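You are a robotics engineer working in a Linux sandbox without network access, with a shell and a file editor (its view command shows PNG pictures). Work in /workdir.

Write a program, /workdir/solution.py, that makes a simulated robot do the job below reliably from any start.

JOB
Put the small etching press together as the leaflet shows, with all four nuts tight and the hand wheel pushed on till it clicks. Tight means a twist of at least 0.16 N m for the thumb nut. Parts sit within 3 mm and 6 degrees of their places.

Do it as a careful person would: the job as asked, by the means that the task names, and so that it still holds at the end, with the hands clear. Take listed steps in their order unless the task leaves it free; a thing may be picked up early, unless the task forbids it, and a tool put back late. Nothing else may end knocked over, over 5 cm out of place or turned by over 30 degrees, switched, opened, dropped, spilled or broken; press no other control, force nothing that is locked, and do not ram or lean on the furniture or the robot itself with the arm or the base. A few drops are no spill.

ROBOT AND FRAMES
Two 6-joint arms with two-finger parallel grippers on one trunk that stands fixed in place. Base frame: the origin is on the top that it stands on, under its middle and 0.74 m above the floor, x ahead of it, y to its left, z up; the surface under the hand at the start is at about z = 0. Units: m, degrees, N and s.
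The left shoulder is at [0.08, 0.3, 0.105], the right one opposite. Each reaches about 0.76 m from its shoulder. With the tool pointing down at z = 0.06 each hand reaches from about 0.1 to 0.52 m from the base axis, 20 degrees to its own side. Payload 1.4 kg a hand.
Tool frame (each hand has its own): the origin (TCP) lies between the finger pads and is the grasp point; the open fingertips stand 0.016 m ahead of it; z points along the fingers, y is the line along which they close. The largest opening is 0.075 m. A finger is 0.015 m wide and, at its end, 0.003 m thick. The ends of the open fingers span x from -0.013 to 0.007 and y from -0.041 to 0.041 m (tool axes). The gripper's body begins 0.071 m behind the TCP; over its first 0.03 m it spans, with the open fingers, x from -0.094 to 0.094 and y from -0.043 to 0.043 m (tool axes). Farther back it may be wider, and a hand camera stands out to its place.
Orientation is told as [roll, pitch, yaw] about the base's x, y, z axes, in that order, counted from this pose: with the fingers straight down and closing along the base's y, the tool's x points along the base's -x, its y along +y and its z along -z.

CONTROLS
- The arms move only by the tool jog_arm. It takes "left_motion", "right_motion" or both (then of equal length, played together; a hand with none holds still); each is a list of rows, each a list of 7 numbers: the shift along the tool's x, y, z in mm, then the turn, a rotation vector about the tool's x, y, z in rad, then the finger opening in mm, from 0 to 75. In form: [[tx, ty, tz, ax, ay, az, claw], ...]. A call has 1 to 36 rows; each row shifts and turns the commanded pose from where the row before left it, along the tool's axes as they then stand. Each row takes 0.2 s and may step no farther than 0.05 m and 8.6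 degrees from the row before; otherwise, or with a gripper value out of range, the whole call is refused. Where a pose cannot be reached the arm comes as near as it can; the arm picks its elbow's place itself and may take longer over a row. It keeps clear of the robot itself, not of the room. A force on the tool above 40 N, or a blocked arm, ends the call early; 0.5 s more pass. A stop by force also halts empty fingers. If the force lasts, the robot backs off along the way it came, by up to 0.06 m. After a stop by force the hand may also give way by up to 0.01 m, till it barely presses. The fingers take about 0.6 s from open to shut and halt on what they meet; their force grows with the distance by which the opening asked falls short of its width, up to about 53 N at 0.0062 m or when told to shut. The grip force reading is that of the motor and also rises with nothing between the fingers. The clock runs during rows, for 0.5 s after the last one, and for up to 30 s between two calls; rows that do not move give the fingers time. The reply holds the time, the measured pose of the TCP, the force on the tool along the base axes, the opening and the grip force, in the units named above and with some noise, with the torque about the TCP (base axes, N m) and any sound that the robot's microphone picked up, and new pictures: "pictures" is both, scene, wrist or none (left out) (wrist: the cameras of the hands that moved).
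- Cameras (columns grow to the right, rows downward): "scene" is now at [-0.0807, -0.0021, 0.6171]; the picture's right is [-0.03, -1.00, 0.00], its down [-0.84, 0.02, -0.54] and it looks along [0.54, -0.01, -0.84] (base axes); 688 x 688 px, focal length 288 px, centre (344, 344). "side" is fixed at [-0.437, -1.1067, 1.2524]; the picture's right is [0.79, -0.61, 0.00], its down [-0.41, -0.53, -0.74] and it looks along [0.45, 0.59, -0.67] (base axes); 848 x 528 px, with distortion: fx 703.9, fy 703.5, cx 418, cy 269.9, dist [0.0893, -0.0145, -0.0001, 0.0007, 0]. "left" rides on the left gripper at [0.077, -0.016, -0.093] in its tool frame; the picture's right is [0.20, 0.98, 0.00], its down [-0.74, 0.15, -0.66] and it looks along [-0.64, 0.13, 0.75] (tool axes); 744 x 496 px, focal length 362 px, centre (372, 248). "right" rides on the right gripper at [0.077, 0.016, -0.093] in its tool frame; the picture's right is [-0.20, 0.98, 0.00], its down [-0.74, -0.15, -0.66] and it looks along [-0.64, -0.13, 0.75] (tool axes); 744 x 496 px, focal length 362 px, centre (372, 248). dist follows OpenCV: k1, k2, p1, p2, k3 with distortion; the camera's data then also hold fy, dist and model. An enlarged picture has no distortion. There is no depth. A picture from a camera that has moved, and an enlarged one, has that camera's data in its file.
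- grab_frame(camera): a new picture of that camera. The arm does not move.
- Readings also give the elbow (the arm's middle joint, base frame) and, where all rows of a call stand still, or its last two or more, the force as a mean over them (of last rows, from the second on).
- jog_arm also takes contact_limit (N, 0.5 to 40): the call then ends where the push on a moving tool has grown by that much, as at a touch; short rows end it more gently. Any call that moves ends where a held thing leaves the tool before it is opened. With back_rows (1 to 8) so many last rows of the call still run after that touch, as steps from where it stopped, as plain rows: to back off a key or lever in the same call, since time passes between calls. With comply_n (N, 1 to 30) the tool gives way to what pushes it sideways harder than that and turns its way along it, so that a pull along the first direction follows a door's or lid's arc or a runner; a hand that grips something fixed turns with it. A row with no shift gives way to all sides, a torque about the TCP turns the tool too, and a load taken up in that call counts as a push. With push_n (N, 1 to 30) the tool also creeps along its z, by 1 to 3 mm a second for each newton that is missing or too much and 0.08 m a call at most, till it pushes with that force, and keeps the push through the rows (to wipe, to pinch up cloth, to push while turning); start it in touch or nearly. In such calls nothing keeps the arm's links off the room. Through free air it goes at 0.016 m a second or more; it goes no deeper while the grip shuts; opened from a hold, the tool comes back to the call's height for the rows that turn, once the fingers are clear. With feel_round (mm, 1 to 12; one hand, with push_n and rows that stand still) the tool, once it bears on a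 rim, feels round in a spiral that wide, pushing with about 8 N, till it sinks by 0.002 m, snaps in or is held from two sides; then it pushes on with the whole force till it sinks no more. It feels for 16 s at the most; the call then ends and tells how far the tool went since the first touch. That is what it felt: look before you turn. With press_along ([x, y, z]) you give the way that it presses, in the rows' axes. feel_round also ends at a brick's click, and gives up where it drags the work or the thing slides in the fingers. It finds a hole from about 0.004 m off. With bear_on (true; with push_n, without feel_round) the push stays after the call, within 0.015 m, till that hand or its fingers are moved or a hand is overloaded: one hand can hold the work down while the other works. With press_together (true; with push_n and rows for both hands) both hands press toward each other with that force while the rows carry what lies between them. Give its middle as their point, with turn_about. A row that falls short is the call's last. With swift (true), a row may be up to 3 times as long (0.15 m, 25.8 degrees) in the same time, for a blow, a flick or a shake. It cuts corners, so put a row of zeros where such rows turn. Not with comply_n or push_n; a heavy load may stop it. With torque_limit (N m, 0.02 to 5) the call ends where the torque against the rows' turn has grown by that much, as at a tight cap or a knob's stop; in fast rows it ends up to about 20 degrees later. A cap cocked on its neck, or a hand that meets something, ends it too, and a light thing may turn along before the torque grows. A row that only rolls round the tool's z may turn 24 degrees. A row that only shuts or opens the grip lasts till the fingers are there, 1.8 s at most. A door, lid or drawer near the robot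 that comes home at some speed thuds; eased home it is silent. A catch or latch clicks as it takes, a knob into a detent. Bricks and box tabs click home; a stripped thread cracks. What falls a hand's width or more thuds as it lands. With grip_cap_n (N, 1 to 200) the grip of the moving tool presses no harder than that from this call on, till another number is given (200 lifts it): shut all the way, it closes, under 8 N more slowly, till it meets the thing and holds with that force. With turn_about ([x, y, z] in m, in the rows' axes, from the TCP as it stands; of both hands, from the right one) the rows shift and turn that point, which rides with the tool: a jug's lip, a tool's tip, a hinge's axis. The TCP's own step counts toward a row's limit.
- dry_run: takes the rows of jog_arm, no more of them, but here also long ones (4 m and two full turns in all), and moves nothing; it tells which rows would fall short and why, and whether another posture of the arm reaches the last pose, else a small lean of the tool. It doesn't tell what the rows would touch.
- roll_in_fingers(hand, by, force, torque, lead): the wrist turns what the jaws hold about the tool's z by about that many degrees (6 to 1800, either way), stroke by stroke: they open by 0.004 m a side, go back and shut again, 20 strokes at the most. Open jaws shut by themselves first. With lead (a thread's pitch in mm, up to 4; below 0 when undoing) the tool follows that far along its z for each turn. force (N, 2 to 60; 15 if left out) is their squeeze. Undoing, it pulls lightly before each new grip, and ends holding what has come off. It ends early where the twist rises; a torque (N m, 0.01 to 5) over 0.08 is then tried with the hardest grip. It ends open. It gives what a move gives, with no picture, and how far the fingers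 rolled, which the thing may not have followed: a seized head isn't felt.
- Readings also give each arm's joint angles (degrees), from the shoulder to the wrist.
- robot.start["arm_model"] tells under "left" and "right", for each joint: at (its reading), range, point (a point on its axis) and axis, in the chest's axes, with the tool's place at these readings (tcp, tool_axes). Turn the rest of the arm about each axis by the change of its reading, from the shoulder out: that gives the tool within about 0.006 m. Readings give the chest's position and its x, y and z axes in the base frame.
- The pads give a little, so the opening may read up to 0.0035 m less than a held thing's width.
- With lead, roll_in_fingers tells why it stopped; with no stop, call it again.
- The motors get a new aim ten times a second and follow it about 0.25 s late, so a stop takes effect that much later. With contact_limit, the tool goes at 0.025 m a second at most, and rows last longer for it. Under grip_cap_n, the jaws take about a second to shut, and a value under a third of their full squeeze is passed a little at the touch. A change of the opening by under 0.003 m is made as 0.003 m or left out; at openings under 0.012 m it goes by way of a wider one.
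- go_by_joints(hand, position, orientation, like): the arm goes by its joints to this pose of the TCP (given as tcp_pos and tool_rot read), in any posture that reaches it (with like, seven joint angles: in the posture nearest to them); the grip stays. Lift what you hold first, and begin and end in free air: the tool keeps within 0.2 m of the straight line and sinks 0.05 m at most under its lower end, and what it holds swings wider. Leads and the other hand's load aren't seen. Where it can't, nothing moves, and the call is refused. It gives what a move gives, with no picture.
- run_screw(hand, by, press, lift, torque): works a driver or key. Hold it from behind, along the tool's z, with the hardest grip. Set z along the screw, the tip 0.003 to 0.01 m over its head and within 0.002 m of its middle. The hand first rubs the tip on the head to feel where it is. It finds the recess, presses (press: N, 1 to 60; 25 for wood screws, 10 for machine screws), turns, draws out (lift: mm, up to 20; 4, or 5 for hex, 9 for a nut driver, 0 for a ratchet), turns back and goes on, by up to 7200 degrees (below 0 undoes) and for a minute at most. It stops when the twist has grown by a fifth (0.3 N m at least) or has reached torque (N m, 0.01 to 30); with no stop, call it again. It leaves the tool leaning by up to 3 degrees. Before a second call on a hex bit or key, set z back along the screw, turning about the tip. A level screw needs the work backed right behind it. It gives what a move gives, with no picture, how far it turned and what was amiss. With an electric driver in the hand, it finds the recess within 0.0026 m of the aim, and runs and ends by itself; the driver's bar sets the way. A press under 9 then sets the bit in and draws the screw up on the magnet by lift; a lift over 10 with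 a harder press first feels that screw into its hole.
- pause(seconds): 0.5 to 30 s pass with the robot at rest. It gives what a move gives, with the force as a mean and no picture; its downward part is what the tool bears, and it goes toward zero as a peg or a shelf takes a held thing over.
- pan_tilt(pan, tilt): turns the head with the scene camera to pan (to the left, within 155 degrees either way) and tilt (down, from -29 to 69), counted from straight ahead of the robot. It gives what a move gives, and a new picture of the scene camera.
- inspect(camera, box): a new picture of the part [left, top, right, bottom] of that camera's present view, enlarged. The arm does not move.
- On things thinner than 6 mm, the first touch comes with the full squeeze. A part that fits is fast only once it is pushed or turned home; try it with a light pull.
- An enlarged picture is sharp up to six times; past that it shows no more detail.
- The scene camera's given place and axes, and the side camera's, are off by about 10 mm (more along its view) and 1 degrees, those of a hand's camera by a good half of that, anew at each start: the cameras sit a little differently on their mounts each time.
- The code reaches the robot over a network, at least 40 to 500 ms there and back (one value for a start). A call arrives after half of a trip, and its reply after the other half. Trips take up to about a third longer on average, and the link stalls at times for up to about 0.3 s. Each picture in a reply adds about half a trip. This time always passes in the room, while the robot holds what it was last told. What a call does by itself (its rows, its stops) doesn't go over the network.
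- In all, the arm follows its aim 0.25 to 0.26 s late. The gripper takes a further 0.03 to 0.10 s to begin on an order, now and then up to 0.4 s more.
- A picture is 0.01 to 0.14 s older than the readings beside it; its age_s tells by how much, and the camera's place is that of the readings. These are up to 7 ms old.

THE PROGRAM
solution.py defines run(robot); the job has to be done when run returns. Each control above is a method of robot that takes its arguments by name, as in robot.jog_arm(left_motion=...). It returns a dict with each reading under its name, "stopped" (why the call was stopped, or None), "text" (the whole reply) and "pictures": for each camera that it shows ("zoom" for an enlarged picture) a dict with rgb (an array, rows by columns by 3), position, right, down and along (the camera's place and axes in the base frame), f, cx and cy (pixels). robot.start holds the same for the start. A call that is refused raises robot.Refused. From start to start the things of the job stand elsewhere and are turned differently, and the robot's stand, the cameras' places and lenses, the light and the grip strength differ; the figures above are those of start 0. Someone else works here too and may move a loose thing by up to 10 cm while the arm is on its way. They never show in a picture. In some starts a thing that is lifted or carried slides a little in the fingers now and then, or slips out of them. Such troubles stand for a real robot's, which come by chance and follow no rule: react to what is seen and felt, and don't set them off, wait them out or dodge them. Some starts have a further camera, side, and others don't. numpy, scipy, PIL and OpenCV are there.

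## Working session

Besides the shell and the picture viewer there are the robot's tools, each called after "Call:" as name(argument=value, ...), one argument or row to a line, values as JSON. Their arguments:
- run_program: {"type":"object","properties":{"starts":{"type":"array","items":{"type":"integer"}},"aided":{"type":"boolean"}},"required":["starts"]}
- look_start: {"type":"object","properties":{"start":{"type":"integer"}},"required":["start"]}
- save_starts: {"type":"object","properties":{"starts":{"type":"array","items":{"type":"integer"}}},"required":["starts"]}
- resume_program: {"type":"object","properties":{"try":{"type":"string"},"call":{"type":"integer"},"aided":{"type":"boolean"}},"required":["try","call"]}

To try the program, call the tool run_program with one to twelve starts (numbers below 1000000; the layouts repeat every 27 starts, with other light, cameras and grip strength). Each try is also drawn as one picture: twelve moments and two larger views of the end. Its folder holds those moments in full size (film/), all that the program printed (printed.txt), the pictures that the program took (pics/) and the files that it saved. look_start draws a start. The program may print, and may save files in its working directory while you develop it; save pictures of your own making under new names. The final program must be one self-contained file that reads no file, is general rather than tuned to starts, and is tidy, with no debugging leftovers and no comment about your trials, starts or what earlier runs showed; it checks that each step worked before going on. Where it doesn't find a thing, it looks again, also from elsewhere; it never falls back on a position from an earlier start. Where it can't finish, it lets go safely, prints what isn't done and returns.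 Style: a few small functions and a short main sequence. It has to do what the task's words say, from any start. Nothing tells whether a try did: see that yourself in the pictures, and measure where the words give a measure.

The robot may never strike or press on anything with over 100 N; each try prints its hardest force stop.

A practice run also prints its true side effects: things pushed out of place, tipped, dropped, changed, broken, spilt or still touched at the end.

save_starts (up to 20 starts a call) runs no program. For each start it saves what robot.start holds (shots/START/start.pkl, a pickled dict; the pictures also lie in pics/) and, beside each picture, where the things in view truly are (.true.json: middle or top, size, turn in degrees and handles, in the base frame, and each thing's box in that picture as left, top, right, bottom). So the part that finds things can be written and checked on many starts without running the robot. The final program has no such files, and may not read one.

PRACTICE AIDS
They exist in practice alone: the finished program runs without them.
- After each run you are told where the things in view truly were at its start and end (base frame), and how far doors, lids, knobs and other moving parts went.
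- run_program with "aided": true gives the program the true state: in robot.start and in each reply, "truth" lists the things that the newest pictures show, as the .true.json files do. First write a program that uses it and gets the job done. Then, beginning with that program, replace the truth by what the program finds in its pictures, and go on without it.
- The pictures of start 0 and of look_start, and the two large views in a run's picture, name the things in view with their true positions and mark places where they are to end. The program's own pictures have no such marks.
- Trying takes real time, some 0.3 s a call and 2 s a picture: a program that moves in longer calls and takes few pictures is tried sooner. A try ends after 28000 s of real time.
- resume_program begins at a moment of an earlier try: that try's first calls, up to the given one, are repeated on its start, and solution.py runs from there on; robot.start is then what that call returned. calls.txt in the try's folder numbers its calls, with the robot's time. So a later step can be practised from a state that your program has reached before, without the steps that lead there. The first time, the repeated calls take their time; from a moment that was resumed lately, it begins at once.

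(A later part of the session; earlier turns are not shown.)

```bash
cd /workdir/dev; cat rig.py; cat lg.py; cat tr3.py; cat show.py; ls ../runs/037_start24 | head -30
```

```text
"""dev wrapper: logging, overlays of matches, state snapshots"""
import sys, os, pickle, time, glob, importlib.util, shutil
import numpy as np, cv2
from kin import Log, load_log, rundir
if os.getcwd().startswith('/workdir/runs/'):
    shutil.copy('/workdir/dev/press.py','press.py'); sys.path.insert(0,os.getcwd())
import press as P
from press import *
NAME={id(v):k for k,v in SHAPES.items()}
def draw(view,items,scale=2,crop=None):
    im=cv2.resize((255*(view.rgb/255.)**.6).astype(np.uint8),None,fx=scale,fy=scale,interpolation=cv2.INTER_CUBIC); U=[]
    for sh,M in items:
        E,u,n,w=view.outline(sh,M); U.append(u)
        for p,r in zip(u,w): cv2.circle(im,tuple(int(v) for v in ((p+.5)*scale-.5)*16),14,(255,0,0) if r>.5 else (0,255,0),-1,cv2.LINE_AA,4)
    if crop is not None and sum(map(len,U)):
        U=np.vstack(U)*scale; a=np.maximum(U.min(0)-crop,0).astype(int); b=(U.max(0)+crop).astype(int); im=im[a[1]:b[1],a[0]:b[0]]
    return im
SEEN={}
def sname(sh):
    if id(sh) in NAME: return NAME[id(sh)]
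    if id(sh) not in SEEN:
        SEEN[id(sh)]=(f'shape{len(SEEN)}',sh); os.makedirs('shapes',exist_ok=True)
        pickle.dump(sh,open(f'shapes/{SEEN[id(sh)][0]}.pkl','wb'))
    return SEEN[id(sh)][0]
def sget(n,run): return SHAPES[n] if n in SHAPES else pickle.load(open(f'{rundir(run)}/shapes/{n}.pkl','rb'))
def hook(robot,verbose=True):
    robot=Log(robot); raw=P.match; f=open('matches.pkl','wb'); init=P.View.__init__
    def vinit(self,picture,*a,**k): init(self,picture,*a,**k); self.n=robot.n
    def match(view,shape,at,ways,tries=400):
        out=raw(view,shape,at,ways,tries)
        pickle.dump(dict(n=view.n,f=view.f,centre=view.centre,pose=view.pose,bl=[(sname(s),p) for s,p in view.blockers],shape=sname(shape),at=at,ways=ways,tries=tries,out=out),f); f.flush()
        if verbose: note(f'match {sname(shape)} {out[1]:.2f} moved {fmt(gap(at,out[0]))}')
        return out
    follow=P.Arm.follow
    def fol(self,path,*a,**k):
        try: follow(self,path,*a,**k)
        finally: note('   follow miss',fmt(gap(self.place(path[-1]),self.pose)),'dq',np.degrees(self.q-path[-1]).round(2),'bias',np.degrees(self.bias).round(1))
    P.Arm.follow=fol
    P.match=match; P.View.__init__=vinit; P.robot_log=robot; P.note=note; P.fmt=fmt; P.tr=tr
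    return robot
def note(*a):
    with open('notes.txt','a') as f: print(P.robot_log.n,*a,file=f)
def truth_survey(job,noise=.008):
    """stand-in for the scene survey"""
    th={}; rng=np.random.default_rng(1)
    for t in job.robot.start['truth']: th[t['name'],tuple(t['centre'])]=t
    job.trays=[]; job.loose={}
    for t in th.values():
        x,y,z=t['centre']; x,y=np.array([x,y])+rng.normal(size=2)*noise; n=t['name'].replace(' pad',''); yaw=t.get('yaw',0)
        if n=='press frame': job.frame=flat(x,y,0,yaw+180)
        elif 'tray' in n: job.trays.append(flat(x,y,0,yaw))
        elif n in SHAPES:
            z={'lower roller':z,'top roller':z,'bed plate':z-.003,'felt':z-.002,'bearing bar':z,'thumb nut':z-.007,'hand wheel':z-.0145}[n]
            job.loose.setdefault(n,[]).append(flat(x+.01*(n=='top roller'),y,z,yaw+180))
def matches(run):
    out=[]
    with open(rundir(run)+'/matches.pkl','rb') as f:
        while True:
            try: out.append(pickle.load(f))
            except EOFError: return out
def review(run,m):
    files=sorted(glob.glob(f"{rundir(run)}/im/{m['n']:04d}_*.jpg"))
    return View(dict(rgb=cv2.imread(files[0])[...,::-1].copy(),f=m['f'],cx=m['centre'][0]+.5,cy=m['centre'][1]+.5),m['pose'],[(sget(n,run),p) for n,p in m['bl']])
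class Pick(pickle.Pickler):
    def persistent_id(s,o): return 'robot' if isinstance(o,Log) else 'S'+NAME[id(o)] if id(o) in NAME else None
def save(job,tag):
    with open(f'state_{tag}.pkl','wb') as f: Pick(f).dump(job)
    print(f'== {tag}: call {job.robot.n} clock {max(a.reply["clock"] for a in job.arms)}')
def load(robot,run,tag):
    class Un(pickle.Unpickler):
        def persistent_load(s,k): return robot if k=='robot' else SHAPES[k[1:]]
    return Un(open(f'{rundir(run)}/state_{tag}.pkl','rb')).load()
def fmt(d): return f'[{d[0]*1e3:.1f} {d[1]*1e3:.1f} {d[2]*1e3:.1f} | {d[3]/DEG:.1f} {d[4]/DEG:.1f} {d[5]/DEG:.1f}]'
def tr(robot,name): return [(t['centre'],t['yaw'],t['tilt']) for t in robot.__dict__.get('truth') or [] if name in t['name']]
def txt(r): return [l for l in r['text'].split('\n') if not l.startswith(('clock','left_','right_','chest','head','left joints','right joints'))]
def rebuilt(job):
    old=job.built; job.built=copy.copy(SHAPES['frame']); job.built.planes=job.built.planes+old.planes[len(job.built.planes):]
def tiles(job):
    sc=View(job.robot.start['pictures']['scene']); out=[]
    for y in (.36,-.03,-.42):
        u=np.clip(sc.pixels(np.array([.26,y,0])),115,688-115).round()
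        out.append(job.robot.inspect(camera='scene',box=[int(v) for v in (*(u-115),*(u+115))]))
    return out
def fake_survey(job,noise=.006):
    for arm in job.arms: arm.park()
    job.busy=None; first=job.frame is None
    th={(t['name'],tuple(t['centre'])):t for r in [job.robot.start]*first+tiles(job) for t in r.get('truth') or []}
    rng=np.random.default_rng(job.robot.n); job.trays=[]; job.loose={}
    note('TRUTH',[(t['name'],t['centre'],t.get('yaw'),t.get('tilt')) for t in th.values() if 'tray' not in t['name'] and 'yaw' in t])
    fr=[flat(*t['centre'][:2],0,t['yaw']+180) for t in th.values() if t['name']=='press frame'][0]
    if first or norm(gap(job.frame,fr)[:2])>.02: job.frame_moved(fr)
    for t in th.values():
        x,y,z=t['centre']; l=apply(inv(fr),t['centre']); x,y=np.array([x,y])+rng.normal(size=2)*noise; n=t['name'].replace(' pad',''); yaw=t.get('yaw',0)
        if 'tray' in n: job.trays.append(flat(x,y,0,yaw))
        elif n in SHAPES and not(abs(l[0])<.1 and abs(l[1])<.055):
            z={'lower roller':z,'top roller':z,'bed plate':z-.003,'felt':z-.002,'bearing bar':z,'thumb nut':z-.007,'hand wheel':z-.0145}[n]
            at=flat(x,y,z,yaw+180)
            job.loose.setdefault(n,[]).append(at@shift(y=-.01*(n=='top roller')))
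def fake_seek(job,name):
    fake_survey(job)
    if not job.loose.get(name): raise Trouble(f'no {name} is to be seen')

def report(job):
    """truth of the parts in the frame (aided only)"""
    sc=View(job.robot.pan_tilt(pan=0,tilt=57)['pictures']['scene']); u=sc.pixels(job.frame[:3,3]+(0,0,.04))
    r=job.robot.inspect(camera='scene',box=[int(v) for v in (*(u-65),*(u+65))]); T=[t for t in r.get('truth') or [] if 'yaw' in t]
    fr=[flat(*t['centre'][:2],0,t['yaw']+180) for t in T if t['name']=='press frame']
    if not fr: return
    out=[]
    for t in T:
        l=apply(inv(fr[0]),t['centre'])*1e3
        if abs(l[0])<110 and abs(l[1])<90 and t['name']!='press frame': out.append(f"{t['name'][:9]} {l[0]:.1f},{l[1]:.1f},{l[2]:.1f}"+(f" y{(t['yaw']-yaw_of(fr[0])+90)%180-90:.1f}" if t['name'][:3] in('bed','fel','bea') else ''))
    print('END','; '.join(out)); note('END','; '.join(out))
def snapshots(extra=None):
    raw=P.persist
    def persist(step,job):
        if extra: extra(step,job)
        raw(step,job); tag=step.__name__+(str(11-len(job.todo)) if step is P.mount else '')
        with open(f'state_{tag}.pkl','wb') as f: Pick(f).dump(job)
        note('STATE',tag,max(a.reply["clock"] for a in job.arms)); P.last_job=job
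    P.persist=persist
"""lg.py RUN [from to]: table of calls"""
from kin import *; import sys
run=sys.argv[1]; a,b=(int(v) for v in (sys.argv[2:]+['0','9999'][len(sys.argv)-2:])[:2])
notes={}
try:
    for l in open(rundir(run)+'/notes.txt'): n,t=l.split(' ',1); notes.setdefault(int(n),[]).append(t.rstrip())
except FileNotFoundError: pass
for n,name,kw,r in load_log(rundir(run)):
    if not a<=n<=b: continue
    hs=[h for h in('left','right') if (h+'_motion' in kw or kw.get('hand')==h) and name!='dry_run']
    for h in hs:
        if not os.environ.get('Q'): print(n,name[:4],h[0],len(kw.get(h+'_motion',[])),(np.array(r[h+'_tcp_pos'])*1e3).round(1).tolist(),r[h+'_tool_rot'],'F',r[h+'_ft_force'],'M',r[h+'_moment'][2],'w',round(r[h+'_width']*1e3,1),round(r[h+'_grasp_force']),('q',np.array(r[h+'_joint angles'])[J6].tolist()) if os.environ.get('J') else '',r['stopped'] or '',[l for l in r['text'].split('\n') if not l.startswith(('clock','left_','right_','chest','head','left joints','right joints'))] or '')
    for t in notes.get(n,[]): print('   ',n,t)
from rig import *
import glob
def hollow(h=15,w=3,a=126.3,floor=5):
    ps=[box((-a,a),(-a,a),(0,floor))]
    for s in(1,-1): ps+=[box((s*a,s*(a-w)),(-a,a),(floor,h)),box((w-a,a-w),(s*a,s*(a-w)),(floor,h))]
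    return Shape(ps,step=5)
B=lambda a,h,z=0:Shape([box((-a,a),(-a,a),(z,h))],step=5)
V={'box8':B(126.3,8),'box10':B(126.3,10),'top10':B(126.3,10,6),'hol9':hollow(h=9),'hol11':hollow(h=11),'hol10b':hollow(h=10,w=4,floor=4)}
E={k:[] for k in V}
for fn in sorted(glob.glob('/tmp/tr_*.pkl')):
    rgb,f,c,p,G,found,T=pickle.load(open(fn,'rb')); t=Overhead.__new__(Overhead); View.__init__(t,dict(rgb=rgb,f=f,cx=c[0]+.5,cy=c[1]+.5),p)
    if '37.23' in fn: T=[dict(name='fittings tray',centre=[.365,-.23,.008],yaw=-90)]+[dict(name='thumb nut',centre=x) for x in([.441,-.342,.012],[.442,-.267,.012],[.322,-.329,.012],[.217,-.353,.007])]
    TT=[x for x in T if x['name']=='fittings tray']; line=fn[8:13]
    for k,sh in V.items():
        fits=[(s,sc) for s,sc in(t.fit(sh,g,2) for g in G) if sc>.4 and s[1,3]<0]
        if not fits: line+=f' {k} none'; continue
        s,sc=best(fits); tray=t.sunk(s,0); scale=p[2,3]/(p[2,3]-s[2,3]); line+=f' | {k} z{s[2,3]*1e3:.0f} {sc:.2f}'
        for x in T if TT else []:
            if x['name']=='thumb nut' and norm(np.array(x['centre'])-TT[0]['centre'],np.inf)<.16:
                rel=np.array(x['centre'][:2])-TT[0]['centre'][:2]; R=spin('z',(yaw_of(tray)-TT[0]['yaw']+45)%90-45)[:2,:2]
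                d=min((R.T@(at[:2,3]-tray[:2,3])/scale-rel for at in found['thumb nut']),key=norm); E[k].append(d*1e3)
                if '37.23' in fn: print(k,(d*1e3).round())
    print(line)
for k,e in E.items(): e=np.array(e); print(k,len(e),e.mean(0).round(1),e.std(0).round(1),np.abs(e).max(0).round(1))
"""show.py RUN n1 n2 ... : overlays of the matches made in those pictures"""
from rig import *; from plot import grid
run=sys.argv[1]; M=matches(run); ims=[]; sc=float(os.environ.get('S',1)); cols=int(os.environ.get('C',2))
for n in map(int,sys.argv[2:]):
    ms=[m for m in M if m['n']==n]
    if not ms: im=cv2.imread(sorted(glob.glob(f"{rundir(run)}/im/{n:04d}_*.jpg"))[0])[...,::-1]; im=cv2.resize((255*(im/255.)**.6).astype(np.uint8),None,fx=sc,fy=sc)
    else: im=draw(review(run,ms[-1]),[(sget(m['shape'],run),m['out'][0]) for m in ms],sc); print(n,[(m['shape'],round(m['out'][1],2)) for m in ms])
    im=np.ascontiguousarray(im); cv2.putText(im,str(n),(5,20),0,.7,(255,255,0),2); ims.append(im)
grid(ims,cols)
__pycache__
calls.txt
film
film.png
im
log.pkl
matches.pkl
notes.txt
pics
press.py
printed.txt
shapes
solution.py
state_clear_hands.pkl
state_mount1.pkl
state_mount10.pkl
state_mount11.pkl
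state_mount2.pkl
state_mount3.pkl
state_mount4.pkl
state_mount5.pkl
state_mount6.pkl
state_mount7.pkl
state_mount8.pkl
state_mount9.pkl
state_place_frame.pkl
state_wake.pkl
```

```bash
cd /workdir/dev; python3 lg.py 37.24 360 374 | cut -c1-200; echo; python3 lg.py 37.24 635 646 | cut -c1-200; echo; python3 lg.py 37.25 965 984 | cut -c1-200
```

```text
360 jog_ r 7 [202.6, -74.2, 136.8] [-0.1, -5.7, 1.2] F [-4.7, -6.0, -5.0] M 0.02 w 28.1 0   
    360    follow miss [0.7 0.5 -2.6 | -0.2 0.1 0.1] dq [-0.03  0.3   0.29 -0.44  0.04 -0.11] bias [0. 0. 0. 0. 0. 0.]
    361 match shape18 0.66 moved [1.1 -1.4 -0.4 | -0.1 -0.1 -0.3]
    361 match bearing bar 0.92 moved [0.7 0.6 -0.7 | 0.0 -0.2 0.1]
    361 SEAT bearing bar [0.7 0.6 -0.7 | 0.0 -0.2 0.1] 0.92 [] []
    361 STATE mount6 572.3
362 jog_ r 1 [202.6, -74.3, 137.2] [-0.1, -5.6, 1.2] F [-4.0, -5.2, -3.7] M -0.04 w 33.2 0   
364 go_b r 0 [202.4, -74.0, 137.3] [-0.1, -5.6, 1.2] F [-3.2, -4.3, -3.8] M -0.02 w 33.2 0   
365 jog_ r 28 [291.9, -514.8, 139.4] [2.9, 0.1, -44.3] F [-5.1, 7.0, -4.6] M -0.09 w 33.2 0   
    365    follow miss [0.3 1.0 -1.4 | 0.1 0.2 0.0] dq [ 0.19  0.01  0.34 -0.18  0.1   0.19] bias [-0.1 -0.  -0.2  0.1 -0.  -0.1]
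366 jog_ r 5 [290.1, -514.5, 92.2] [2.9, 0.5, -44.3] F [1.4, 0.5, 3.6] M -0.03 w 33.2 0   
    366    follow miss [-2.3 0.9 -0.2 | 0.4 0.4 -0.1] dq [-0.17  0.08  0.04  0.48  0.01 -0.04] bias [-0.1 -0.  -0.2 -0.2 -0.  -0.1]
    367 match thumb nut 0.96 moved [-26.4 25.9 -2.0 | -1.0 0.8 -0.1]
    367 match thumb nut 0.60 moved [-29.0 32.9 2.8 | -0.1 -3.5 -1.0]
    367 match thumb nut 0.74 moved [-31.5 28.8 4.9 | -0.3 -10.3 0.4]
    367 match thumb nut 0.90 moved [-25.5 19.5 -11.5 | 4.4 -9.3 3.2]
    367 match thumb nut 0.82 moved [-21.7 20.4 -11.9 | 8.3 -0.5 2.1]
    367 match thumb nut 0.80 moved [-21.4 21.8 -11.9 | -6.5 9.9 -3.8]
    367 match thumb nut 0.78 moved [-26.0 30.6 2.3 | -12.6 6.7 -0.7]
368 jog_ r 6 [279.7, -502.6, 69.2] [1.3, 0.3, -44.2] F [5.1, -7.4, 1.0] M 0.14 w 33.2 0   
    368    follow miss [-1.3 -0.1 -1.6 | 0.3 0.5 0.0] dq [-0.1   0.44 -0.1   0.26  0.11 -0.11] bias [-0.1 -0.3 -0.2 -0.4 -0.1 -0. ]
369 jog_ r 4 [280.5, -503.9, 45.8] [1.4, -0.2, -44.2] F [-0.6, -0.9, 4.5] M 0.02 w 33.2 0   
    369    follow miss [-0.3 -1.2 0.6 | -0.1 0.0 0.0] dq [-0.14  0.09 -0.25  0.16  0.07 -0.19] bias [-0.1 -0.3 -0.  -0.4 -0.1 -0. ]
    370 match thumb nut 0.18 moved [27.8 8.7 1.1 | 0.1 -0.0 0.4]
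    370 TROUBLE the thumb nut is not where it was
371 jog_ l 2 [82.0, 549.6, 154.1] [-1.0, 1.7, 84.8] F [-1.7, -7.4, -4.1] M 0.03 w 40.0 0   
372 jog_ l 2 [81.0, 549.5, 154.1] [-0.9, 1.7, 85.1] F [-0.4, -1.3, -0.3] M 0.03 w 40.0 0   
373 jog_ l 3 [80.7, 549.5, 154.1] [-0.9, 1.7, 85.1] F [1.1, -0.3, 0.5] M -0.01 w 40.0 0   
    373    follow miss [-0.4 0.0 0.0 | -0.0 0.0 0.0] dq [-0.08 -0.    0.01  0.    0.   -0.06] bias [0. 0. 0. 0. 0. 0.]
374 jog_ r 2 [280.6, -504.1, 45.7] [1.5, -0.2, -44.3] F [0.1, -0.3, 1.0] M -0.01 w 33.2 0   

635 jog_ r 1 [177.1, 5.1, 108.7] [0.3, -2.3, 162.2] F [-0.1, 0.1, -0.6] M 0.03 w 36.4 0   
636 jog_ r 6 [177.7, 5.2, 140.4] [0.2, -2.3, 162.2] F [-1.7, -5.1, -4.6] M 0.0 w 36.4 0   
    636    follow miss [0.9 0.2 -0.5 | 0.1 -0.0 -0.0] dq [-0.14  0.    0.12 -0.22  0.01 -0.1 ] bias [0. 0. 0. 0. 0. 0.]
    637 match shape24 0.85 moved [0.1 -1.1 0.1 | -0.1 0.0 -0.1]
    637 match thumb nut 0.94 moved [-0.5 -0.0 -0.2 | 0.2 0.1 -0.0]
    637 SEAT thumb nut [-0.5 -0.0 -0.2 | 0.2 0.1 -0.0] 0.94 [] []
    637 STATE mount8 1200.7
638 jog_ r 1 [177.2, 4.9, 140.6] [0.3, -2.3, 162.3] F [-0.9, -3.5, -3.5] M 0.0 w 33.5 0   
640 jog_ r 36 [436.4, -342.5, 143.6] [4.3, -2.7, -28.9] F [-11.3, 1.8, -6.4] M 0.09 w 33.5 0   
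641 jog_ r 10 [437.4, -456.3, 143.6] [6.1, -1.6, -70.2] F [-4.0, 2.1, -1.9] M 0.05 w 33.5 0   
    641    follow miss [0.5 -0.3 0.5 | 0.0 -0.2 0.1] dq [-0.04  0.06 -0.21  0.02 -0.11 -0.16] bias [ 0.  -0.   0.1 -0.   0.1  0.1]
642 jog_ r 5 [434.8, -453.6, 93.9] [1.2, 2.0, -69.7] F [-2.3, 0.3, 2.1] M 0.07 w 33.5 0   
    642    follow miss [-3.6 1.0 -1.0 | -0.1 0.7 -0.1] dq [ 0.03 -0.43  0.99  0.02  0.37  0.16] bias [ 0.   0.2 -0.5 -0.   0.1  0.1]
    643 match thumb nut 0.32 moved [7.1 -22.2 3.6 | 0.5 2.2 0.2]
    643 match thumb nut 0.30 moved [2.8 -7.9 22.0 | 0.3 2.2 0.5]
    643 match thumb nut 0.15 moved [0.4 -22.0 3.6 | -1.2 -0.4 -0.0]
    643 match thumb nut 0.15 moved [2.6 -21.1 8.5 | -1.1 0.7 -0.2]
    643 match thumb nut 0.20 moved [13.8 -17.1 9.1 | -0.7 1.4 -0.4]
    643 match thumb nut 0.19 moved [8.2 -15.9 9.7 | 1.0 -0.2 0.5]
    643 match thumb nut 0.30 moved [6.9 -25.5 -5.6 | 1.9 -0.2 1.1]
    643 TROUBLE the thumb nut is not where it was
644 jog_ l 2 [90.6, 561.2, 152.5] [-2.1, 0.7, 83.2] F [0.8, 6.3, 2.8] M -0.07 w 40.0 0   
645 jog_ l 2 [92.1, 561.3, 152.0] [-2.1, 0.7, 82.9] F [-2.0, -2.9, -2.3] M -0.09 w 40.0 0   
646 jog_ l 3 [92.1, 561.3, 152.0] [-2.1, 0.7, 82.9] F [-0.7, -2.3, -3.3] M -0.05 w 40.0 0   
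    646    follow miss [-0.0 0.0 -0.0 | -0.0 0.0 0.0] dq [-0.  0. -0. -0.  0. -0.] bias [0. 0. 0. 0. 0. 0.]

    965 match hand wheel 0.39 moved [1.0 5.7 -0.7 | 0.0 0.0 0.2]
    965 match hand wheel 0.44 moved [-2.7 -4.9 -4.2 | -2.1 -5.1 -2.3]
    965 match hand wheel 0.31 moved [2.3 3.9 -21.2 | 11.0 4.7 -5.6]
    965 match hand wheel 0.36 moved [0.3 -0.7 3.0 | 3.5 5.4 -3.1]
    965 match hand wheel 0.35 moved [0.3 0.1 4.8 | 7.2 -0.9 1.1]
    965 match hand wheel 0.40 moved [1.1 5.5 -1.5 | -4.8 -0.6 -3.2]
    965 match hand wheel 0.36 moved [2.4 7.0 0.6 | -1.3 3.7 1.5]
966 jog_ l 11 [193.6, 62.9, 150.5] [-0.8, -2.6, -59.7] F [2.0, -2.8, 2.7] M 0.07 w 40.3 0   
    966    follow miss [-0.6 1.1 -2.5 | 0.6 0.5 0.3] dq [-0.13  0.4   0.26  0.15 -0.16  0.19] bias [-0.1 -0.4 -0.2 -0.2  0.  -0. ]
968 jog_ l 36 [96.5, 577.9, 164.2] [0.9, -5.8, 80.8] F [1.9, 7.0, 3.4] M -0.09 w 40.3 0   
969 jog_ l 4 [80.2, 578.7, 163.5] [0.9, -5.7, 84.2] F [1.9, 8.2, 4.1] M -0.07 w 40.3 0   
    969    follow miss [-5.6 6.3 9.7 | 2.4 1.6 -1.3] dq [-0.01 -0.52 -1.95  0.22  1.72 -1.39] bias [-0.1 -0.4 -0.2 -0.2  0.  -0. ]
970 jog_ r 14 [189.3, -538.0, 153.5] [-1.2, -2.5, -58.3] F [-2.3, 7.2, -5.4] M -0.04 w 12.1 0   
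    970    follow miss [-2.8 -3.4 -1.3 | -0.1 0.8 -0.0] dq [-0.39  0.59 -0.31  0.03  0.71 -0.37] bias [ 0.  -0.5  0.1 -0.2 -0.2  0. ]
972 jog_ r 11 [290.8, -431.4, 152.8] [0.3, -2.3, -28.3] F [4.3, -2.9, 0.6] M 0.05 w 12.1 0   
    972    follow miss [-1.9 4.0 -2.0 | 0.8 0.3 -0.2] dq [ 0.15 -0.28  0.89  0.01 -0.56  0.31] bias [-0.1 -0.5  0.1 -0.2 -0.2  0. ]
    973 match hand wheel 0.36 moved [2.7 -10.4 -6.9 | 0.0 0.0 -0.2]
    973 match hand wheel 0.49 moved [-1.4 1.6 -13.0 | -1.5 1.0 0.8]
    973 match hand wheel 0.37 moved [3.6 -6.3 -13.5 | -0.3 3.0 0.2]
    973 match hand wheel 0.37 moved [0.0 -2.1 -10.6 | 0.3 1.9 -0.7]
    973 match hand wheel 0.38 moved [2.2 -0.4 -1.2 | 2.4 0.9 0.2]
    973 match hand wheel 0.40 moved [8.8 -4.6 -1.3 | 5.1 2.1 2.3]
    973 match hand wheel 0.44 moved [0.7 8.9 -16.1 | -1.5 8.5 4.2]
974 jog_ r 11 [327.8, -301.5, 153.1] [-0.5, -2.6, 2.0] F [-6.1, -1.2, -4.7] M -0.05 w 12.1 0   
    974    follow miss [-1.8 0.2 -1.6 | 0.1 0.2 -0.1] dq [-0.02 -0.21  0.65 -0.2  -0.08  0.04] bias [-0.  -0.5 -0.3 -0.2 -0.2  0. ]
    975 match hand wheel 0.48 moved [1.4 5.8 -16.7 | 0.0 0.0 -0.9]
    975 match hand wheel 0.45 moved [-5.3 2.7 -0.2 | -4.3 -6.4 0.1]
    975 match hand wheel 0.46 moved [-7.0 2.6 3.9 | -2.8 -3.6 1.7]
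    975 match hand wheel 0.48 moved [2.3 -3.5 -21.2 | -0.1 3.6 -2.5]
    975 match hand wheel 0.42 moved [6.9 2.6 -12.9 | -1.8 3.8 -2.4]
    975 match hand wheel 0.39 moved [5.2 4.9 -3.0 | -2.4 3.7 0.3]
    975 match hand wheel 0.57 moved [3.1 2.7 -24.7 | 13.5 11.1 6.0]
976 jog_ r 1 [328.2, -301.8, 153.3] [-0.7, -2.7, 2.0] F [-5.4, 0.3, -3.6] M -0.05 w 67.1 0   
978 jog_ r 7 [270.9, -357.9, 144.6] [-0.6, -3.7, -18.1] F [7.0, -1.4, 3.5] M 0.07 w 67.1 0   
    978    follow miss [2.3 -2.7 0.6 | -0.6 -0.6 -0.1] dq [-0.21  0.   -0.27 -0.44  0.39 -0.1 ] bias [ 0.1 -0.5 -0.1  0.  -0.2  0.1]
979 jog_ r 4 [269.9, -350.8, 109.6] [0.2, -3.1, -17.2] F [5.1, -2.6, 2.6] M 0.05 w 67.1 0   
    979    follow miss [0.4 3.3 0.4 | 0.1 -0.2 0.6] dq [ 0.74 -0.25  0.11 -0.02 -0.19  0.14] bias [ 0.1 -0.5 -0.2  0.  -0.2  0.1]
    980 match hand wheel 0.34 moved [0.1 -6.6 -1.5 | 2.6 -5.5 0.0]
    980 match hand wheel 0.36 moved [-6.8 -0.5 -11.9 | 8.1 -3.2 -4.0]
    980 match hand wheel 0.44 moved [-18.8 -18.0 -5.4 | -5.5 7.2 0.3]
    980 match hand wheel 0.41 moved [-4.3 -17.6 -2.6 | -1.5 2.3 -1.8]
    980 match hand wheel 0.31 moved [4.0 -10.2 -1.5 | 2.4 0.4 0.6]
    980 match hand wheel 0.42 moved [5.8 -1.2 2.1 | 4.3 0.3 2.2]
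    980 match hand wheel 0.42 moved [-0.1 7.5 -5.5 | 5.2 -2.7 -1.0]
    980 TROUBLE the hand wheel is not where it was
981 jog_ l 2 [79.8, 577.3, 163.2] [1.0, -5.5, 84.3] F [-0.2, -1.4, -1.1] M 0.03 w 40.3 0   
982 jog_ l 2 [79.7, 577.3, 163.2] [1.0, -5.5, 84.3] F [-0.5, -0.4, 0.0] M -0.01 w 40.3 0   
983 jog_ l 3 [79.7, 577.3, 163.2] [1.0, -5.5, 84.3] F [0.7, 0.2, -1.0] M 0.01 w 40.3 0   
    983    follow miss [0.0 0.0 0.0 | 0.0 -0.0 -0.0] dq [ 0.  0. -0.  0.  0.  0.] bias [0. 0. 0. 0. 0. 0.]
984 jog_ r 2 [270.3, -351.4, 108.8] [0.1, -3.2, -17.2] F [0.9, -0.5, 0.9] M 0.0 w 67.1 0   
```

```bash
cd /workdir/dev; S=.8 C=2 python3 show.py 37.24 367 370 643; cp /tmp/m.png /tmp/m1.png; grep -E "SURVEY|TROUBLE" ../runs/037_start24/notes.txt | cut -c1-330; echo;  grep -E "SURVEY|TROUBLE" ../runs/037_start25/notes.txt | cut -c1-250; cat ov.py
```

```text
367 [('thumb nut', np.float64(0.96)), ('thumb nut', np.float64(0.6)), ('thumb nut', np.float64(0.74)), ('thumb nut', np.float64(0.9)), ('thumb nut', np.float64(0.82)), ('thumb nut', np.float64(0.8)), ('thumb nut', np.float64(0.78))]
370 [('thumb nut', np.float64(0.18))]
643 [('thumb nut', np.float64(0.32)), ('thumb nut', np.float64(0.3)), ('thumb nut', np.float64(0.15)), ('thumb nut', np.float64(0.15)), ('thumb nut', np.float64(0.2)), ('thumb nut', np.float64(0.19)), ('thumb nut', np.float64(0.3))]
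12 SURVEY [405.7 7.6 0.0 | 0.0 0.0 93.4] [0.0 0.0 0.0 | 0.0 0.0 0.0] 2 {'bed plate': [[458.0, 261.0]], 'felt': [[317.0, -240.0]], 'hand wheel': [[286.0, -354.0]], 'bearing bar': [[401.0, -221.0], [470.0, -221.0]], 'lower roller': [[338.0, 188.0]], 'thumb nut': [[311.0, -540.0], [452.0, -489.0], [511.0, -330.0], [402.0, -486.0]],
97 SURVEY [213.2 -29.0 0.0 | 0.0 0.0 0.8] [-6.5 15.6 0.0 | 0.0 0.0 0.0] 2 {'bed plate': [[452.0, 277.0]], 'felt': [[309.0, -238.0]], 'hand wheel': [[283.0, -355.0]], 'bearing bar': [[459.0, -211.0], [390.0, -212.0]], 'lower roller': [[332.0, 204.0]], 'thumb nut': [[304.0, -524.0], [507.0, -318.0], [446.0, -474.0], [396.0, -470.0
370 TROUBLE the thumb nut is not where it was
384 SURVEY [210.1 -39.7 0.0 | 0.0 0.0 0.1] [-10.2 5.2 0.0 | 0.0 0.0 0.0] 2 {'hand wheel': [[275.0, -363.0]], 'thumb nut': [[503.0, -328.0], [392.0, -481.0], [442.0, -484.0], [371.0, -616.0]]}
643 TROUBLE the thumb nut is not where it was
657 SURVEY [210.7 -37.4 0.0 | 0.0 0.0 0.6] [-10.3 7.8 0.0 | 0.0 0.0 0.0] 1 {'hand wheel': [[281.0, -363.0]], 'thumb nut': [[392.0, -478.0], [371.0, -613.0]]}
919 SURVEY [210.2 -38.3 0.0 | 0.0 0.0 0.3] [-10.3 6.8 0.0 | 0.0 0.0 0.0] 1 {'hand wheel': [[281.0, -364.0]]}

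12 SURVEY [375.0 -24.2 0.0 | 0.0 0.0 161.7] [0.0 0.0 0.0 | 0.0 0.0 0.0] 2 {'bed plate': [[437.0, 260.0]], 'felt': [[301.0, -226.0]], 'hand wheel': [[292.0, -329.0]], 'bearing bar': [[378.0, -206.0], [442.0, -205.0]], 'lower roller': [[315.0, 189.0]],
137 SURVEY [212.9 -29.5 0.0 | 0.0 0.0 1.1] [-12.8 -5.9 0.0 | 0.0 0.0 0.0] 2 {'bed plate': [[424.0, 254.0]], 'felt': [[288.0, -232.0]], 'hand wheel': [[279.0, -335.0]], 'bearing bar': [[365.0, -212.0], [429.0, -211.0]], 'lower roller': [[303.0, 184.0]
909 SURVEY [212.8 -28.8 0.0 | 0.0 0.0 0.9] [-13.6 -5.3 0.0 | 0.0 0.0 0.0] 2 {'hand wheel': [[279.0, -334.0]]}
924 TROUBLE the right arm was stopped (stopped in row 1 (right hand): the held thing left the tool; the commanded pose is now the measured one)
939 SURVEY [212.8 -28.8 0.0 | 0.0 0.0 0.9] [-13.4 -5.3 0.0 | 0.0 0.0 0.0] 2 {}
945 SURVEY [212.8 -28.8 0.0 | 0.0 0.0 0.9] [-13.5 -5.3 0.0 | 0.0 0.0 0.0] 2 {}
951 SURVEY [212.8 -28.8 0.0 | 0.0 0.0 0.9] [-13.6 -5.3 0.0 | 0.0 0.0 0.0] 2 {}
957 SURVEY [212.8 -28.8 0.0 | 0.0 0.0 0.9] [-13.4 -5.3 0.0 | 0.0 0.0 0.0] 2 {}
980 TROUBLE the hand wheel is not where it was
994 SURVEY [212.8 -28.8 0.0 | 0.0 0.0 0.9] [-13.5 -5.3 0.0 | 0.0 0.0 0.0] 2 {}
1000 SURVEY [212.8 -28.8 0.0 | 0.0 0.0 0.9] [-13.4 -5.3 0.0 | 0.0 0.0 0.0] 2 {}
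1006 SURVEY [212.8 -28.8 0.0 | 0.0 0.0 0.9] [-13.4 -5.3 0.0 | 0.0 0.0 0.0] 2 {}
1012 SURVEY [212.8 -28.8 0.0 | 0.0 0.0 0.9] [-13.4 -5.3 0.0 | 0.0 0.0 0.0] 2 {}
"""ov.py RUN n: overhead of the three tiles that end at call n, with truth of nuts"""
from rig import *; from plot import grid
def table_of(run,n):
    L={k:r for k,_,_,r in load_log(rundir(run)) if n-2<=k<=n}; V=[]; T={}
    for k,r in L.items():
        p=dict(r['pictures']['zoom']); p['rgb']=cv2.imread(f'{rundir(run)}/im/{k:04d}_zoom.jpg')[...,::-1].copy(); V.append(View(p))
        for t in r.get('truth') or []: T[t['name'],tuple(t['centre'])]=t
    return Overhead(V),list(T.values())
if __name__=='__main__':
    ims=[]
    for a in sys.argv[1:]:
        run,n=a.split('@'); t,T=table_of(run,int(n)); im=np.ascontiguousarray((255*(t.rgb/255.)**.7).astype(np.uint8))
        for x in T:
            if 'nut' in x['name'] and x['centre'][2]<.05: print(a,x['centre'],x.get('tilt')); cv2.circle(im,tuple(int(v) for v in t.pixels(np.array(x['centre']))),30,(255,0,0),1)
        ims.append(np.ascontiguousarray(im[:,620:]))
    grid(ims,2)
```

View /tmp/m1.png

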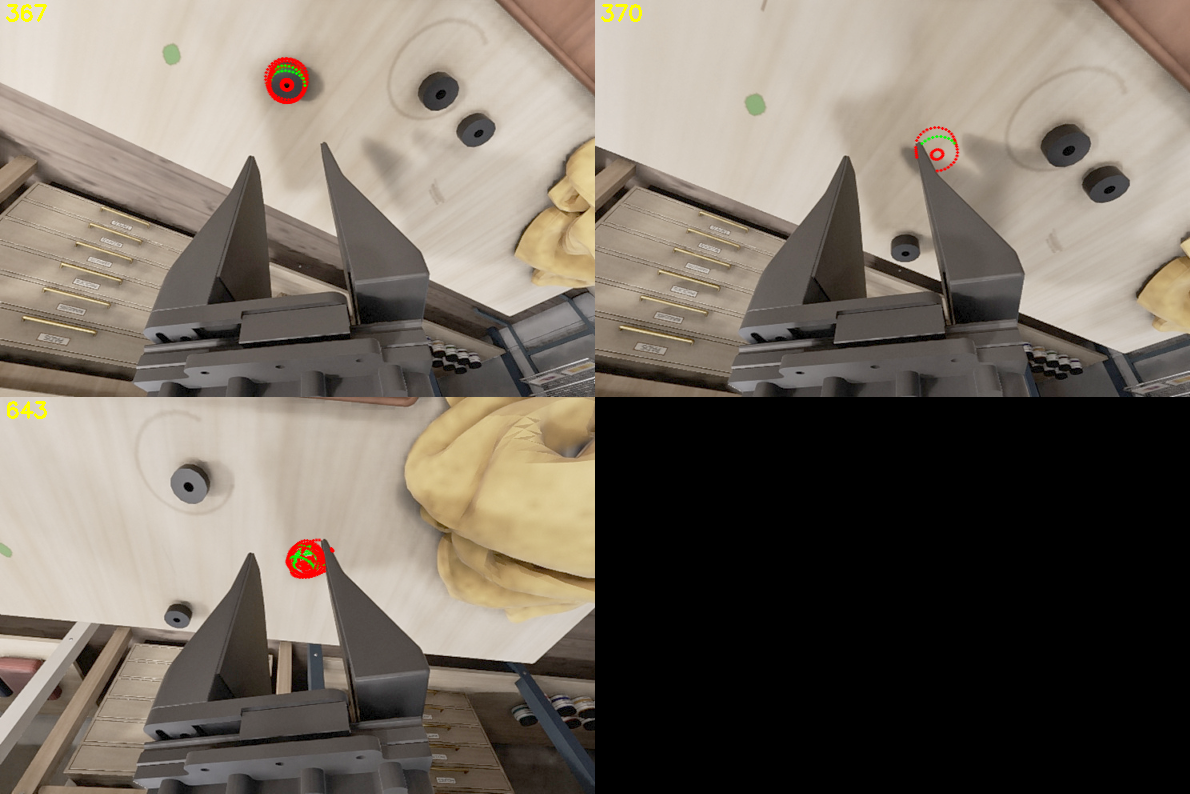

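```bash
cd /workdir/dev; python3 ov.py 37.25@909 37.25@939; cp /tmp/m.png /tmp/m1.png; python3 lg.py 37.25 918 925 | cut -c1-200;  Q=1 python3 lg.py 37.25 1012 1080 | grep -v "follow miss" | awk '!/match hand wheel 0.[0-4]/' | cut -c1-150 | head -50
```

```text
918 jog_ r 10 [281.6, -345.4, 56.9] [-1.5, -1.9, -12.4] F [-0.1, -1.8, 4.3] M 0.1 w 66.9 0   
    918    follow miss [0.8 1.1 0.5 | -0.4 0.1 0.9] dq [ 0.69  0.1  -0.22  0.13  0.4  -0.22] bias [-0.  -0.3 -0.2  0.   0.   0.2]
    919 match hand wheel 0.90 moved [0.6 0.2 -0.0 | 0.0 0.0 -0.0]
    919 STEER [-0.1 0.7 0.6 | -0.4 -0.0 0.9]
920 jog_ r 9 [281.9, -345.4, 38.4] [-1.5, -2.0, -12.5] F [-0.5, -1.2, 3.1] M 0.04 w 66.9 0   
    920    follow miss [0.3 -0.5 0.1 | -0.1 -0.1 -0.3] dq [-0.13 -0.02 -0.02 -0.07  0.03  0.2 ] bias [-0.  -0.3 -0.2  0.   0.   0.2]
    920 GRASP hand wheel [0.4 0.3 0.1 | -0.4 -0.1 0.6]
921 jog_ r 1 [282.0, -345.6, 38.3] [-1.6, -2.0, -12.5] F [0.0, -2.2, 4.9] M 0.02 w 54.3 51   
922 jog_ r 5 [281.2, -345.5, 68.5] [-1.6, -2.1, -12.5] F [-0.2, -1.4, -5.5] M 0.09 w 55.0 0   
    922    follow miss [-1.1 0.0 -0.7 | -0.0 -0.0 0.1] dq [-0.03 -0.21  0.36 -0.16  0.   -0.09] bias [-0.  -0.2 -0.4  0.1  0.   0.2]
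    923 match hand wheel 0.87 moved [0.5 -0.1 -1.5 | -0.5 -1.4 0.0]
    923 HELD [-0.1 0.0 1.6 | -0.3 -1.3 0.6]
    923 PUT [160.0 120.0 0.0 | 0.0 0.0 75.0]
924 jog_ r 6 [280.7, -345.4, 69.5] [-1.5, -1.9, -12.5] F [0.3, 0.4, -0.6] M 0.01 w 0.0 39  stopped in row 1 (right hand): the held thing left the tool; the commanded pose is now the measured one ['sto
    924    follow miss [-0.5 0.0 -74.5 | 0.2 0.1 -0.0] dq [ -0.09   1.62  15.51 -16.97  -0.13  -0.07] bias [0. 0. 0. 0. 0. 0.]
    924 TROUBLE the right arm was stopped (stopped in row 1 (right hand): the held thing left the tool; the commanded pose is now the measured one)
925 jog_ l 2 [81.8, 565.4, 156.3] [0.2, -3.2, 86.4] F [-0.8, 1.6, 1.7] M 0.01 w 40.3 0   
    1012 match shape29 0.89 moved [7.0 -0.5 -14.0 | 0.0 0.0 0.8]
    1012 match shape29 0.14 moved [-1.0 5.1 4.6 | 0.0 0.0 1.3]
    1012 match shape29 0.15 moved [-13.0 -4.8 -8.7 | 0.0 0.0 -10.0]
    1012 match shape29 0.23 moved [3.7 -1.7 -1.2 | 0.0 0.0 -15.0]
    1012 match shape29 0.19 moved [5.3 0.6 4.3 | 0.0 0.0 11.3]
    1012 match shape29 0.20 moved [-4.7 -12.8 -10.9 | 0.0 0.0 6.0]
    1012 match shape29 0.30 moved [-6.3 -13.4 -21.2 | 0.0 0.0 -26.2]
    1012 match tray 0.88 moved [10.8 8.8 -18.2 | 0.0 0.0 1.0]
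    1012 match tray 0.82 moved [8.5 -7.0 -13.1 | 0.0 0.0 1.1]
    1012 match tray 0.29 moved [5.5 -7.8 -13.7 | 0.0 0.0 7.1]
    1012 match hand wheel 0.51 moved [-4.0 -1.1 -14.6 | 0.0 0.0 0.2]
    1012 match hand wheel 0.55 moved [-0.6 4.6 -17.4 | -4.5 -8.4 -1.3]
    1012 match hand wheel 0.52 moved [-2.1 -1.3 2.2 | 1.3 -2.7 1.6]
    1012 match hand wheel 0.53 moved [2.6 2.9 -0.9 | 1.3 1.8 0.2]
    1012 match hand wheel 0.57 moved [1.5 7.0 -14.5 | -4.1 -1.8 -1.4]
    1012 match hand wheel 0.50 moved [1.8 -7.3 17.8 | 1.6 8.2 -0.1]
    1012 SURVEY [212.8 -28.8 0.0 | 0.0 0.0 0.9] [-13.4 -5.3 0.0 | 0.0 0.0 0.0] 2 {}
    1030 match hand wheel 0.50 moved [-0.9 7.3 -9.7 | 0.0 0.0 0.2]
    1030 match hand wheel 0.65 moved [1.6 1.6 -22.2 | 19.8 2.8 -4.8]
    1030 match hand wheel 0.54 moved [-6.7 3.8 -12.1 | -1.8 -4.7 0.8]
    1035 match hand wheel 0.55 moved [-7.8 4.8 6.2 | 17.6 -0.8 -5.2]
    1039 match hand wheel 0.90 moved [-0.3 3.1 -2.4 | 6.2 5.3 3.1]
    1039 STEER [-2.8 -2.6 9.5 | 4.2 -7.6 -0.1]
    1041 match hand wheel 0.89 moved [0.7 -0.3 0.3 | 0.0 -0.1 -0.1]
    1041 STEER [-0.3 1.5 -2.0 | 1.9 -2.7 0.1]
    1043 match hand wheel 0.87 moved [-0.0 -0.4 -0.2 | -0.0 -0.0 0.0]
    1043 STEER [1.8 1.2 -1.3 | 2.5 -2.9 -0.4]
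    1045 match hand wheel 0.89 moved [-0.2 0.1 0.3 | 0.1 -0.1 -0.0]
    1045 STEER [1.3 1.0 -1.1 | 2.3 -3.3 -0.1]
    1047 match hand wheel 0.88 moved [0.2 -0.2 -0.4 | -0.2 -0.0 0.1]
    1047 STEER [2.4 0.8 -0.1 | 2.6 -3.3 -0.0]
    1049 match hand wheel 0.89 moved [-0.0 0.5 0.2 | 0.1 0.1 0.1]
    1050 GRASP hand wheel [2.1 2.3 -1.3 | 2.7 -2.6 -0.3]
    1053 match hand wheel 0.86 moved [-1.2 -0.6 0.8 | 0.0 0.4 0.4]
    1053 HELD [2.3 -1.3 -2.2 | 3.3 2.7 -0.3]
    1053 PUT [160.0 140.0 0.0 | 0.0 0.0 75.0]
    1057 LOWER [-1.7 0.1 7.7 | 0.0 0.5 0.3]
    1058 LOWER [-2.9 0.8 4.8 | -0.1 0.1 0.3]
    1071 match hand wheel 0.82 moved [1.2 2.0 -0.9 | 1.1 -1.2 0.0]
    1074 match hand wheel 0.87 moved [-1.6 -1.1 2.1 | -0.6 1.3 0.0]
    1074 STEER [-1.0 3.4 11.3 | 1.7 -0.4 -0.3]
    1076 match hand wheel 0.91 moved [0.1 -0.3 0.6 | 0.3 0.6 0.0]
    1076 STEER [-1.0 1.8 -4.0 | -0.2 -0.3 0.3]
    1078 match hand wheel 0.89 moved [-0.2 0.2 -0.1 | -0.0 0.3 -0.0]
    1078 STEER [-0.2 2.6 1.0 | 0.7 -0.2 0.2]
    1080 match hand wheel 0.89 moved [-0.1 -0.2 0.2 | 0.1 -0.0 -0.0]
    1080 STEER [-0.7 2.8 -0.5 | 0.6 0.4 -0.1]
```

View /tmp/m1.png

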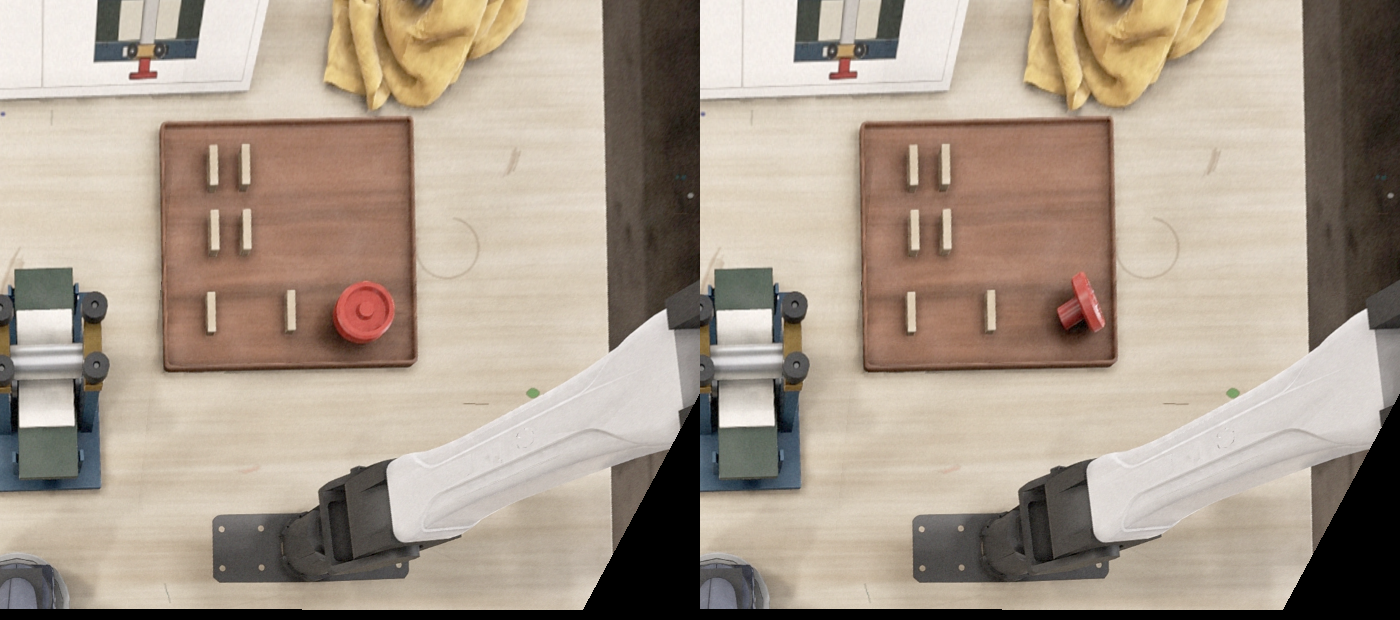

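```bash
cd /workdir/dev; ls /tmp/tr_*.pkl 2>/dev/null | wc -l; cat tr2.py; grep -l "left the tool" ../runs/0{26,28,30,34,37}_*/notes.txt; for f in $(grep -l "left the tool" ../runs/0{26,28,30,34,37}_*/notes.txt); do echo $f; grep -E "GRASP|left the tool" $f | grep -B1 "left the tool" | cut -c1-90; done; head -c 600 ../runs/037_start25/calls.txt; cat drop1.py; cat inj.py
```

```text
20
from ov import *
D=[]
for run in sys.argv[1:]:
    n=int([l for l in open(rundir(run)+'/notes.txt') if 'SURVEY' in l][0].split()[0])
    t,T=table_of(run,n)
    job=type('J',(),dict(frame=None,drift=np.eye(4),built=SHAPES['frame'],frame_moved=lambda s,to:None))(); find_frame(job,t)
    G=[g for g,_ in t.blobs('tray',3)]; f=t.parts(['thumb nut']*4+['hand wheel','felt','bearing bar','bearing bar'])
    pickle.dump((t.rgb,t.f,t.centre,t.pose,G,f,T),open(f'/tmp/tr_{run}.pkl','wb'))
../runs/026_start0/notes.txt
../runs/034_start41/notes.txt
../runs/037_start21/notes.txt
../runs/037_start25/notes.txt
../runs/026_start0/notes.txt
116 TROUBLE the left arm was stopped (stopped in row 7 (left hand): the held thing left th
../runs/034_start41/notes.txt
893 GRASP hand wheel [1.0 -0.7 -1.5 | -0.3 -0.2 0.1]
895 TROUBLE the right arm was stopped (stopped in row 6 (right hand): the held thing left 
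../runs/037_start21/notes.txt
215 GRASP felt [-0.5 0.3 0.2 | -0.1 0.4 -0.0]
219 TROUBLE the right arm was stopped (stopped in row 6 (right hand): the held thing left 
../runs/037_start25/notes.txt
920 GRASP hand wheel [0.4 0.3 0.1 | -0.4 -0.1 0.6]
924 TROUBLE the right arm was stopped (stopped in row 1 (right hand): the held thing left 
1 1.4 s jog_arm
2 3.8 s jog_arm
3 3.9 s grab_frame
4 5.4 s jog_arm
5 7.8 s jog_arm
6 7.8 s grab_frame
7 12.9 s jog_arm
8 17.7 s jog_arm
9 18.8 s pan_tilt
10 19.0 s inspect
11 19.1 s inspect
12 19.3 s inspect
13 26.3 s jog_arm
14 34.1 s jog_arm
15 35.5 s jog_arm
16 36.7 s jog_arm
17 36.8 s grab_frame
18 39.8 s jog_arm
19 39.9 s grab_frame
20 42.1 s jog_arm
21 43.1 s jog_arm
22 43.9 s jog_arm
23 44.7 s jog_arm
24 45.6 s jog_arm
25 46.4 s jog_arm
26 47.2 s jog_arm
27 48.0 s jog_arm
28 48.9 s jog_arm
29 49.6 s jog_arm
30 50.4 s jog_arm
31 51.2 s jog_arm
32 52.0 s jog_arm
33 52.8 s jog_arm
34 53.6 import sys; sys.path.insert(0,'/workdir/dev')
from rig import *
def truths(job):
    T={}
    for n,name,kw,r in load_log('.')[-4:]:
        for t in r.get('truth') or []: T[t['name'],tuple(t['centre'])]=t
    return [t for t in T.values() if 'yaw' in t]
def run(robot):
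    robot=hook(robot); job=Job(robot,[LOWER_ROLLER, BED, FELT, TOP_ROLLER, *BARS, *NUTS, WHEEL]); rng=np.random.default_rng(int(os.getcwd().split('start')[1]))
    persist(wake,job); persist(place_frame,job); loose={k:list(v) for k,v in job.loose.items()}; out=[]
    for part in [*NUTS,*BARS,WHEEL._replace(grip=pinch(0,0,.017,0),side='right'),TOP_ROLLER,LOWER_ROLLER,FELT]:
        arm=getattr(job,part.side)
        try:
            at=loose[part.name].pop(0); job.loose=loose; take(job,arm,part,at)
            arm.line(shift(z=.135-arm.pose[2,3])@arm.pose,.02); moving=rng.random()<.5
            if moving:
                change=arm.joints(job.frame@pinch(0,0,.12,0))-arm.q; count=int(np.abs(change/(.07,.07,.07,.1,.1,.12)).max())+4
                rows,steps=arm.rows([arm.command+change*s for s in ease(count)]); k=rng.integers(0,max(1,len(rows)//2))
                for r in rows[k:]: r[6]=min(75.,part.width+20)
                arm.read(robot.jog_arm(**{arm.side+'_motion':rows})); arm.lose_track(); arm.claw=rows[-1][6]
            else: arm.grip(min(75,part.width+20))
        except (Trouble,robot.Refused,IndexError) as e: print('x',part.name,e); withdraw(job); continue
        for a in job.arms: a.park()
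        job.busy=None; before=[t['centre'] for t in out[-1]] if out else [t['centre'] for t in robot.start['truth']]
        head_view(robot,job.arms); T=truths(job); out.append(T)
        new=[t for t in T if t['name'].startswith(part.name) and min(norm(np.subtract(t['centre'],b)) for b in before)>.0015]
        note('DROP',part.name,moving,(at[:2,3]*1e3).round().tolist(),[(t['centre'],t['yaw'],t['tilt']) for t in new])
        if new and part.side=='right':
            with contextlib.suppress(Trouble):
                x,y,_=new[0]['centre']; h=np.arctan2(y+.3,x-.08)/DEG
                job.use(arm).travel(shift(x,y,.07)@pinch(0,0,.01,h)@shift(x=.02),HIGH); arm.view(); note('WRIST',part.name,new[0]['centre'])
    with open('state_end.pkl','wb') as f: Pick(f).dump(job)
import sys; sys.path.insert(0,'/workdir/dev')
from rig import *
PLAN={81:{1:4,9:5},82:{0:4,10:4},84:{2:4,5:4},85:{3:4,8:3},87:{1:3,4:6},88:{0:3,3:3,9:4}}
def inject(plan):
    send=P.Arm.send; state=dict(k=0,job=None)
    def snd(arm,commands,**o):
        job=state['job']
        if job and job.todo and arm.side==job.todo[0].side and holds(arm,job.todo[0]):
            i=11-len(job.todo); state['k']+=1
            if plan.get(i)==state['k']:
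                del plan[i]; rows,steps=arm.rows(commands); rows=rows[:36]; m=len(rows)*2//3
                for r in rows[m:]: r[6]=min(75.,job.todo[0].width+12)
                arm.read(arm.robot.jog_arm(**{arm.side+'_motion':rows[:m+3]})); arm.read(arm.robot.jog_arm(**{arm.side+'_motion':[[0]*7]}))
                note('INJECT',job.todo[0].name); arm.lose_track(); raise Trouble('injected slip')
        else: state['k']=0 if job and job.todo and arm.side==job.todo[0].side else state['k']
        send(arm,commands,**o)
    P.Arm.send=snd
    return lambda step,job: state.update(job=job)
def run(robot):
    robot=hook(robot); snapshots(inject(dict(PLAN.get(int(os.getcwd().split('start')[1]),{}))))
    P.run(robot); report(P.last_job)
```

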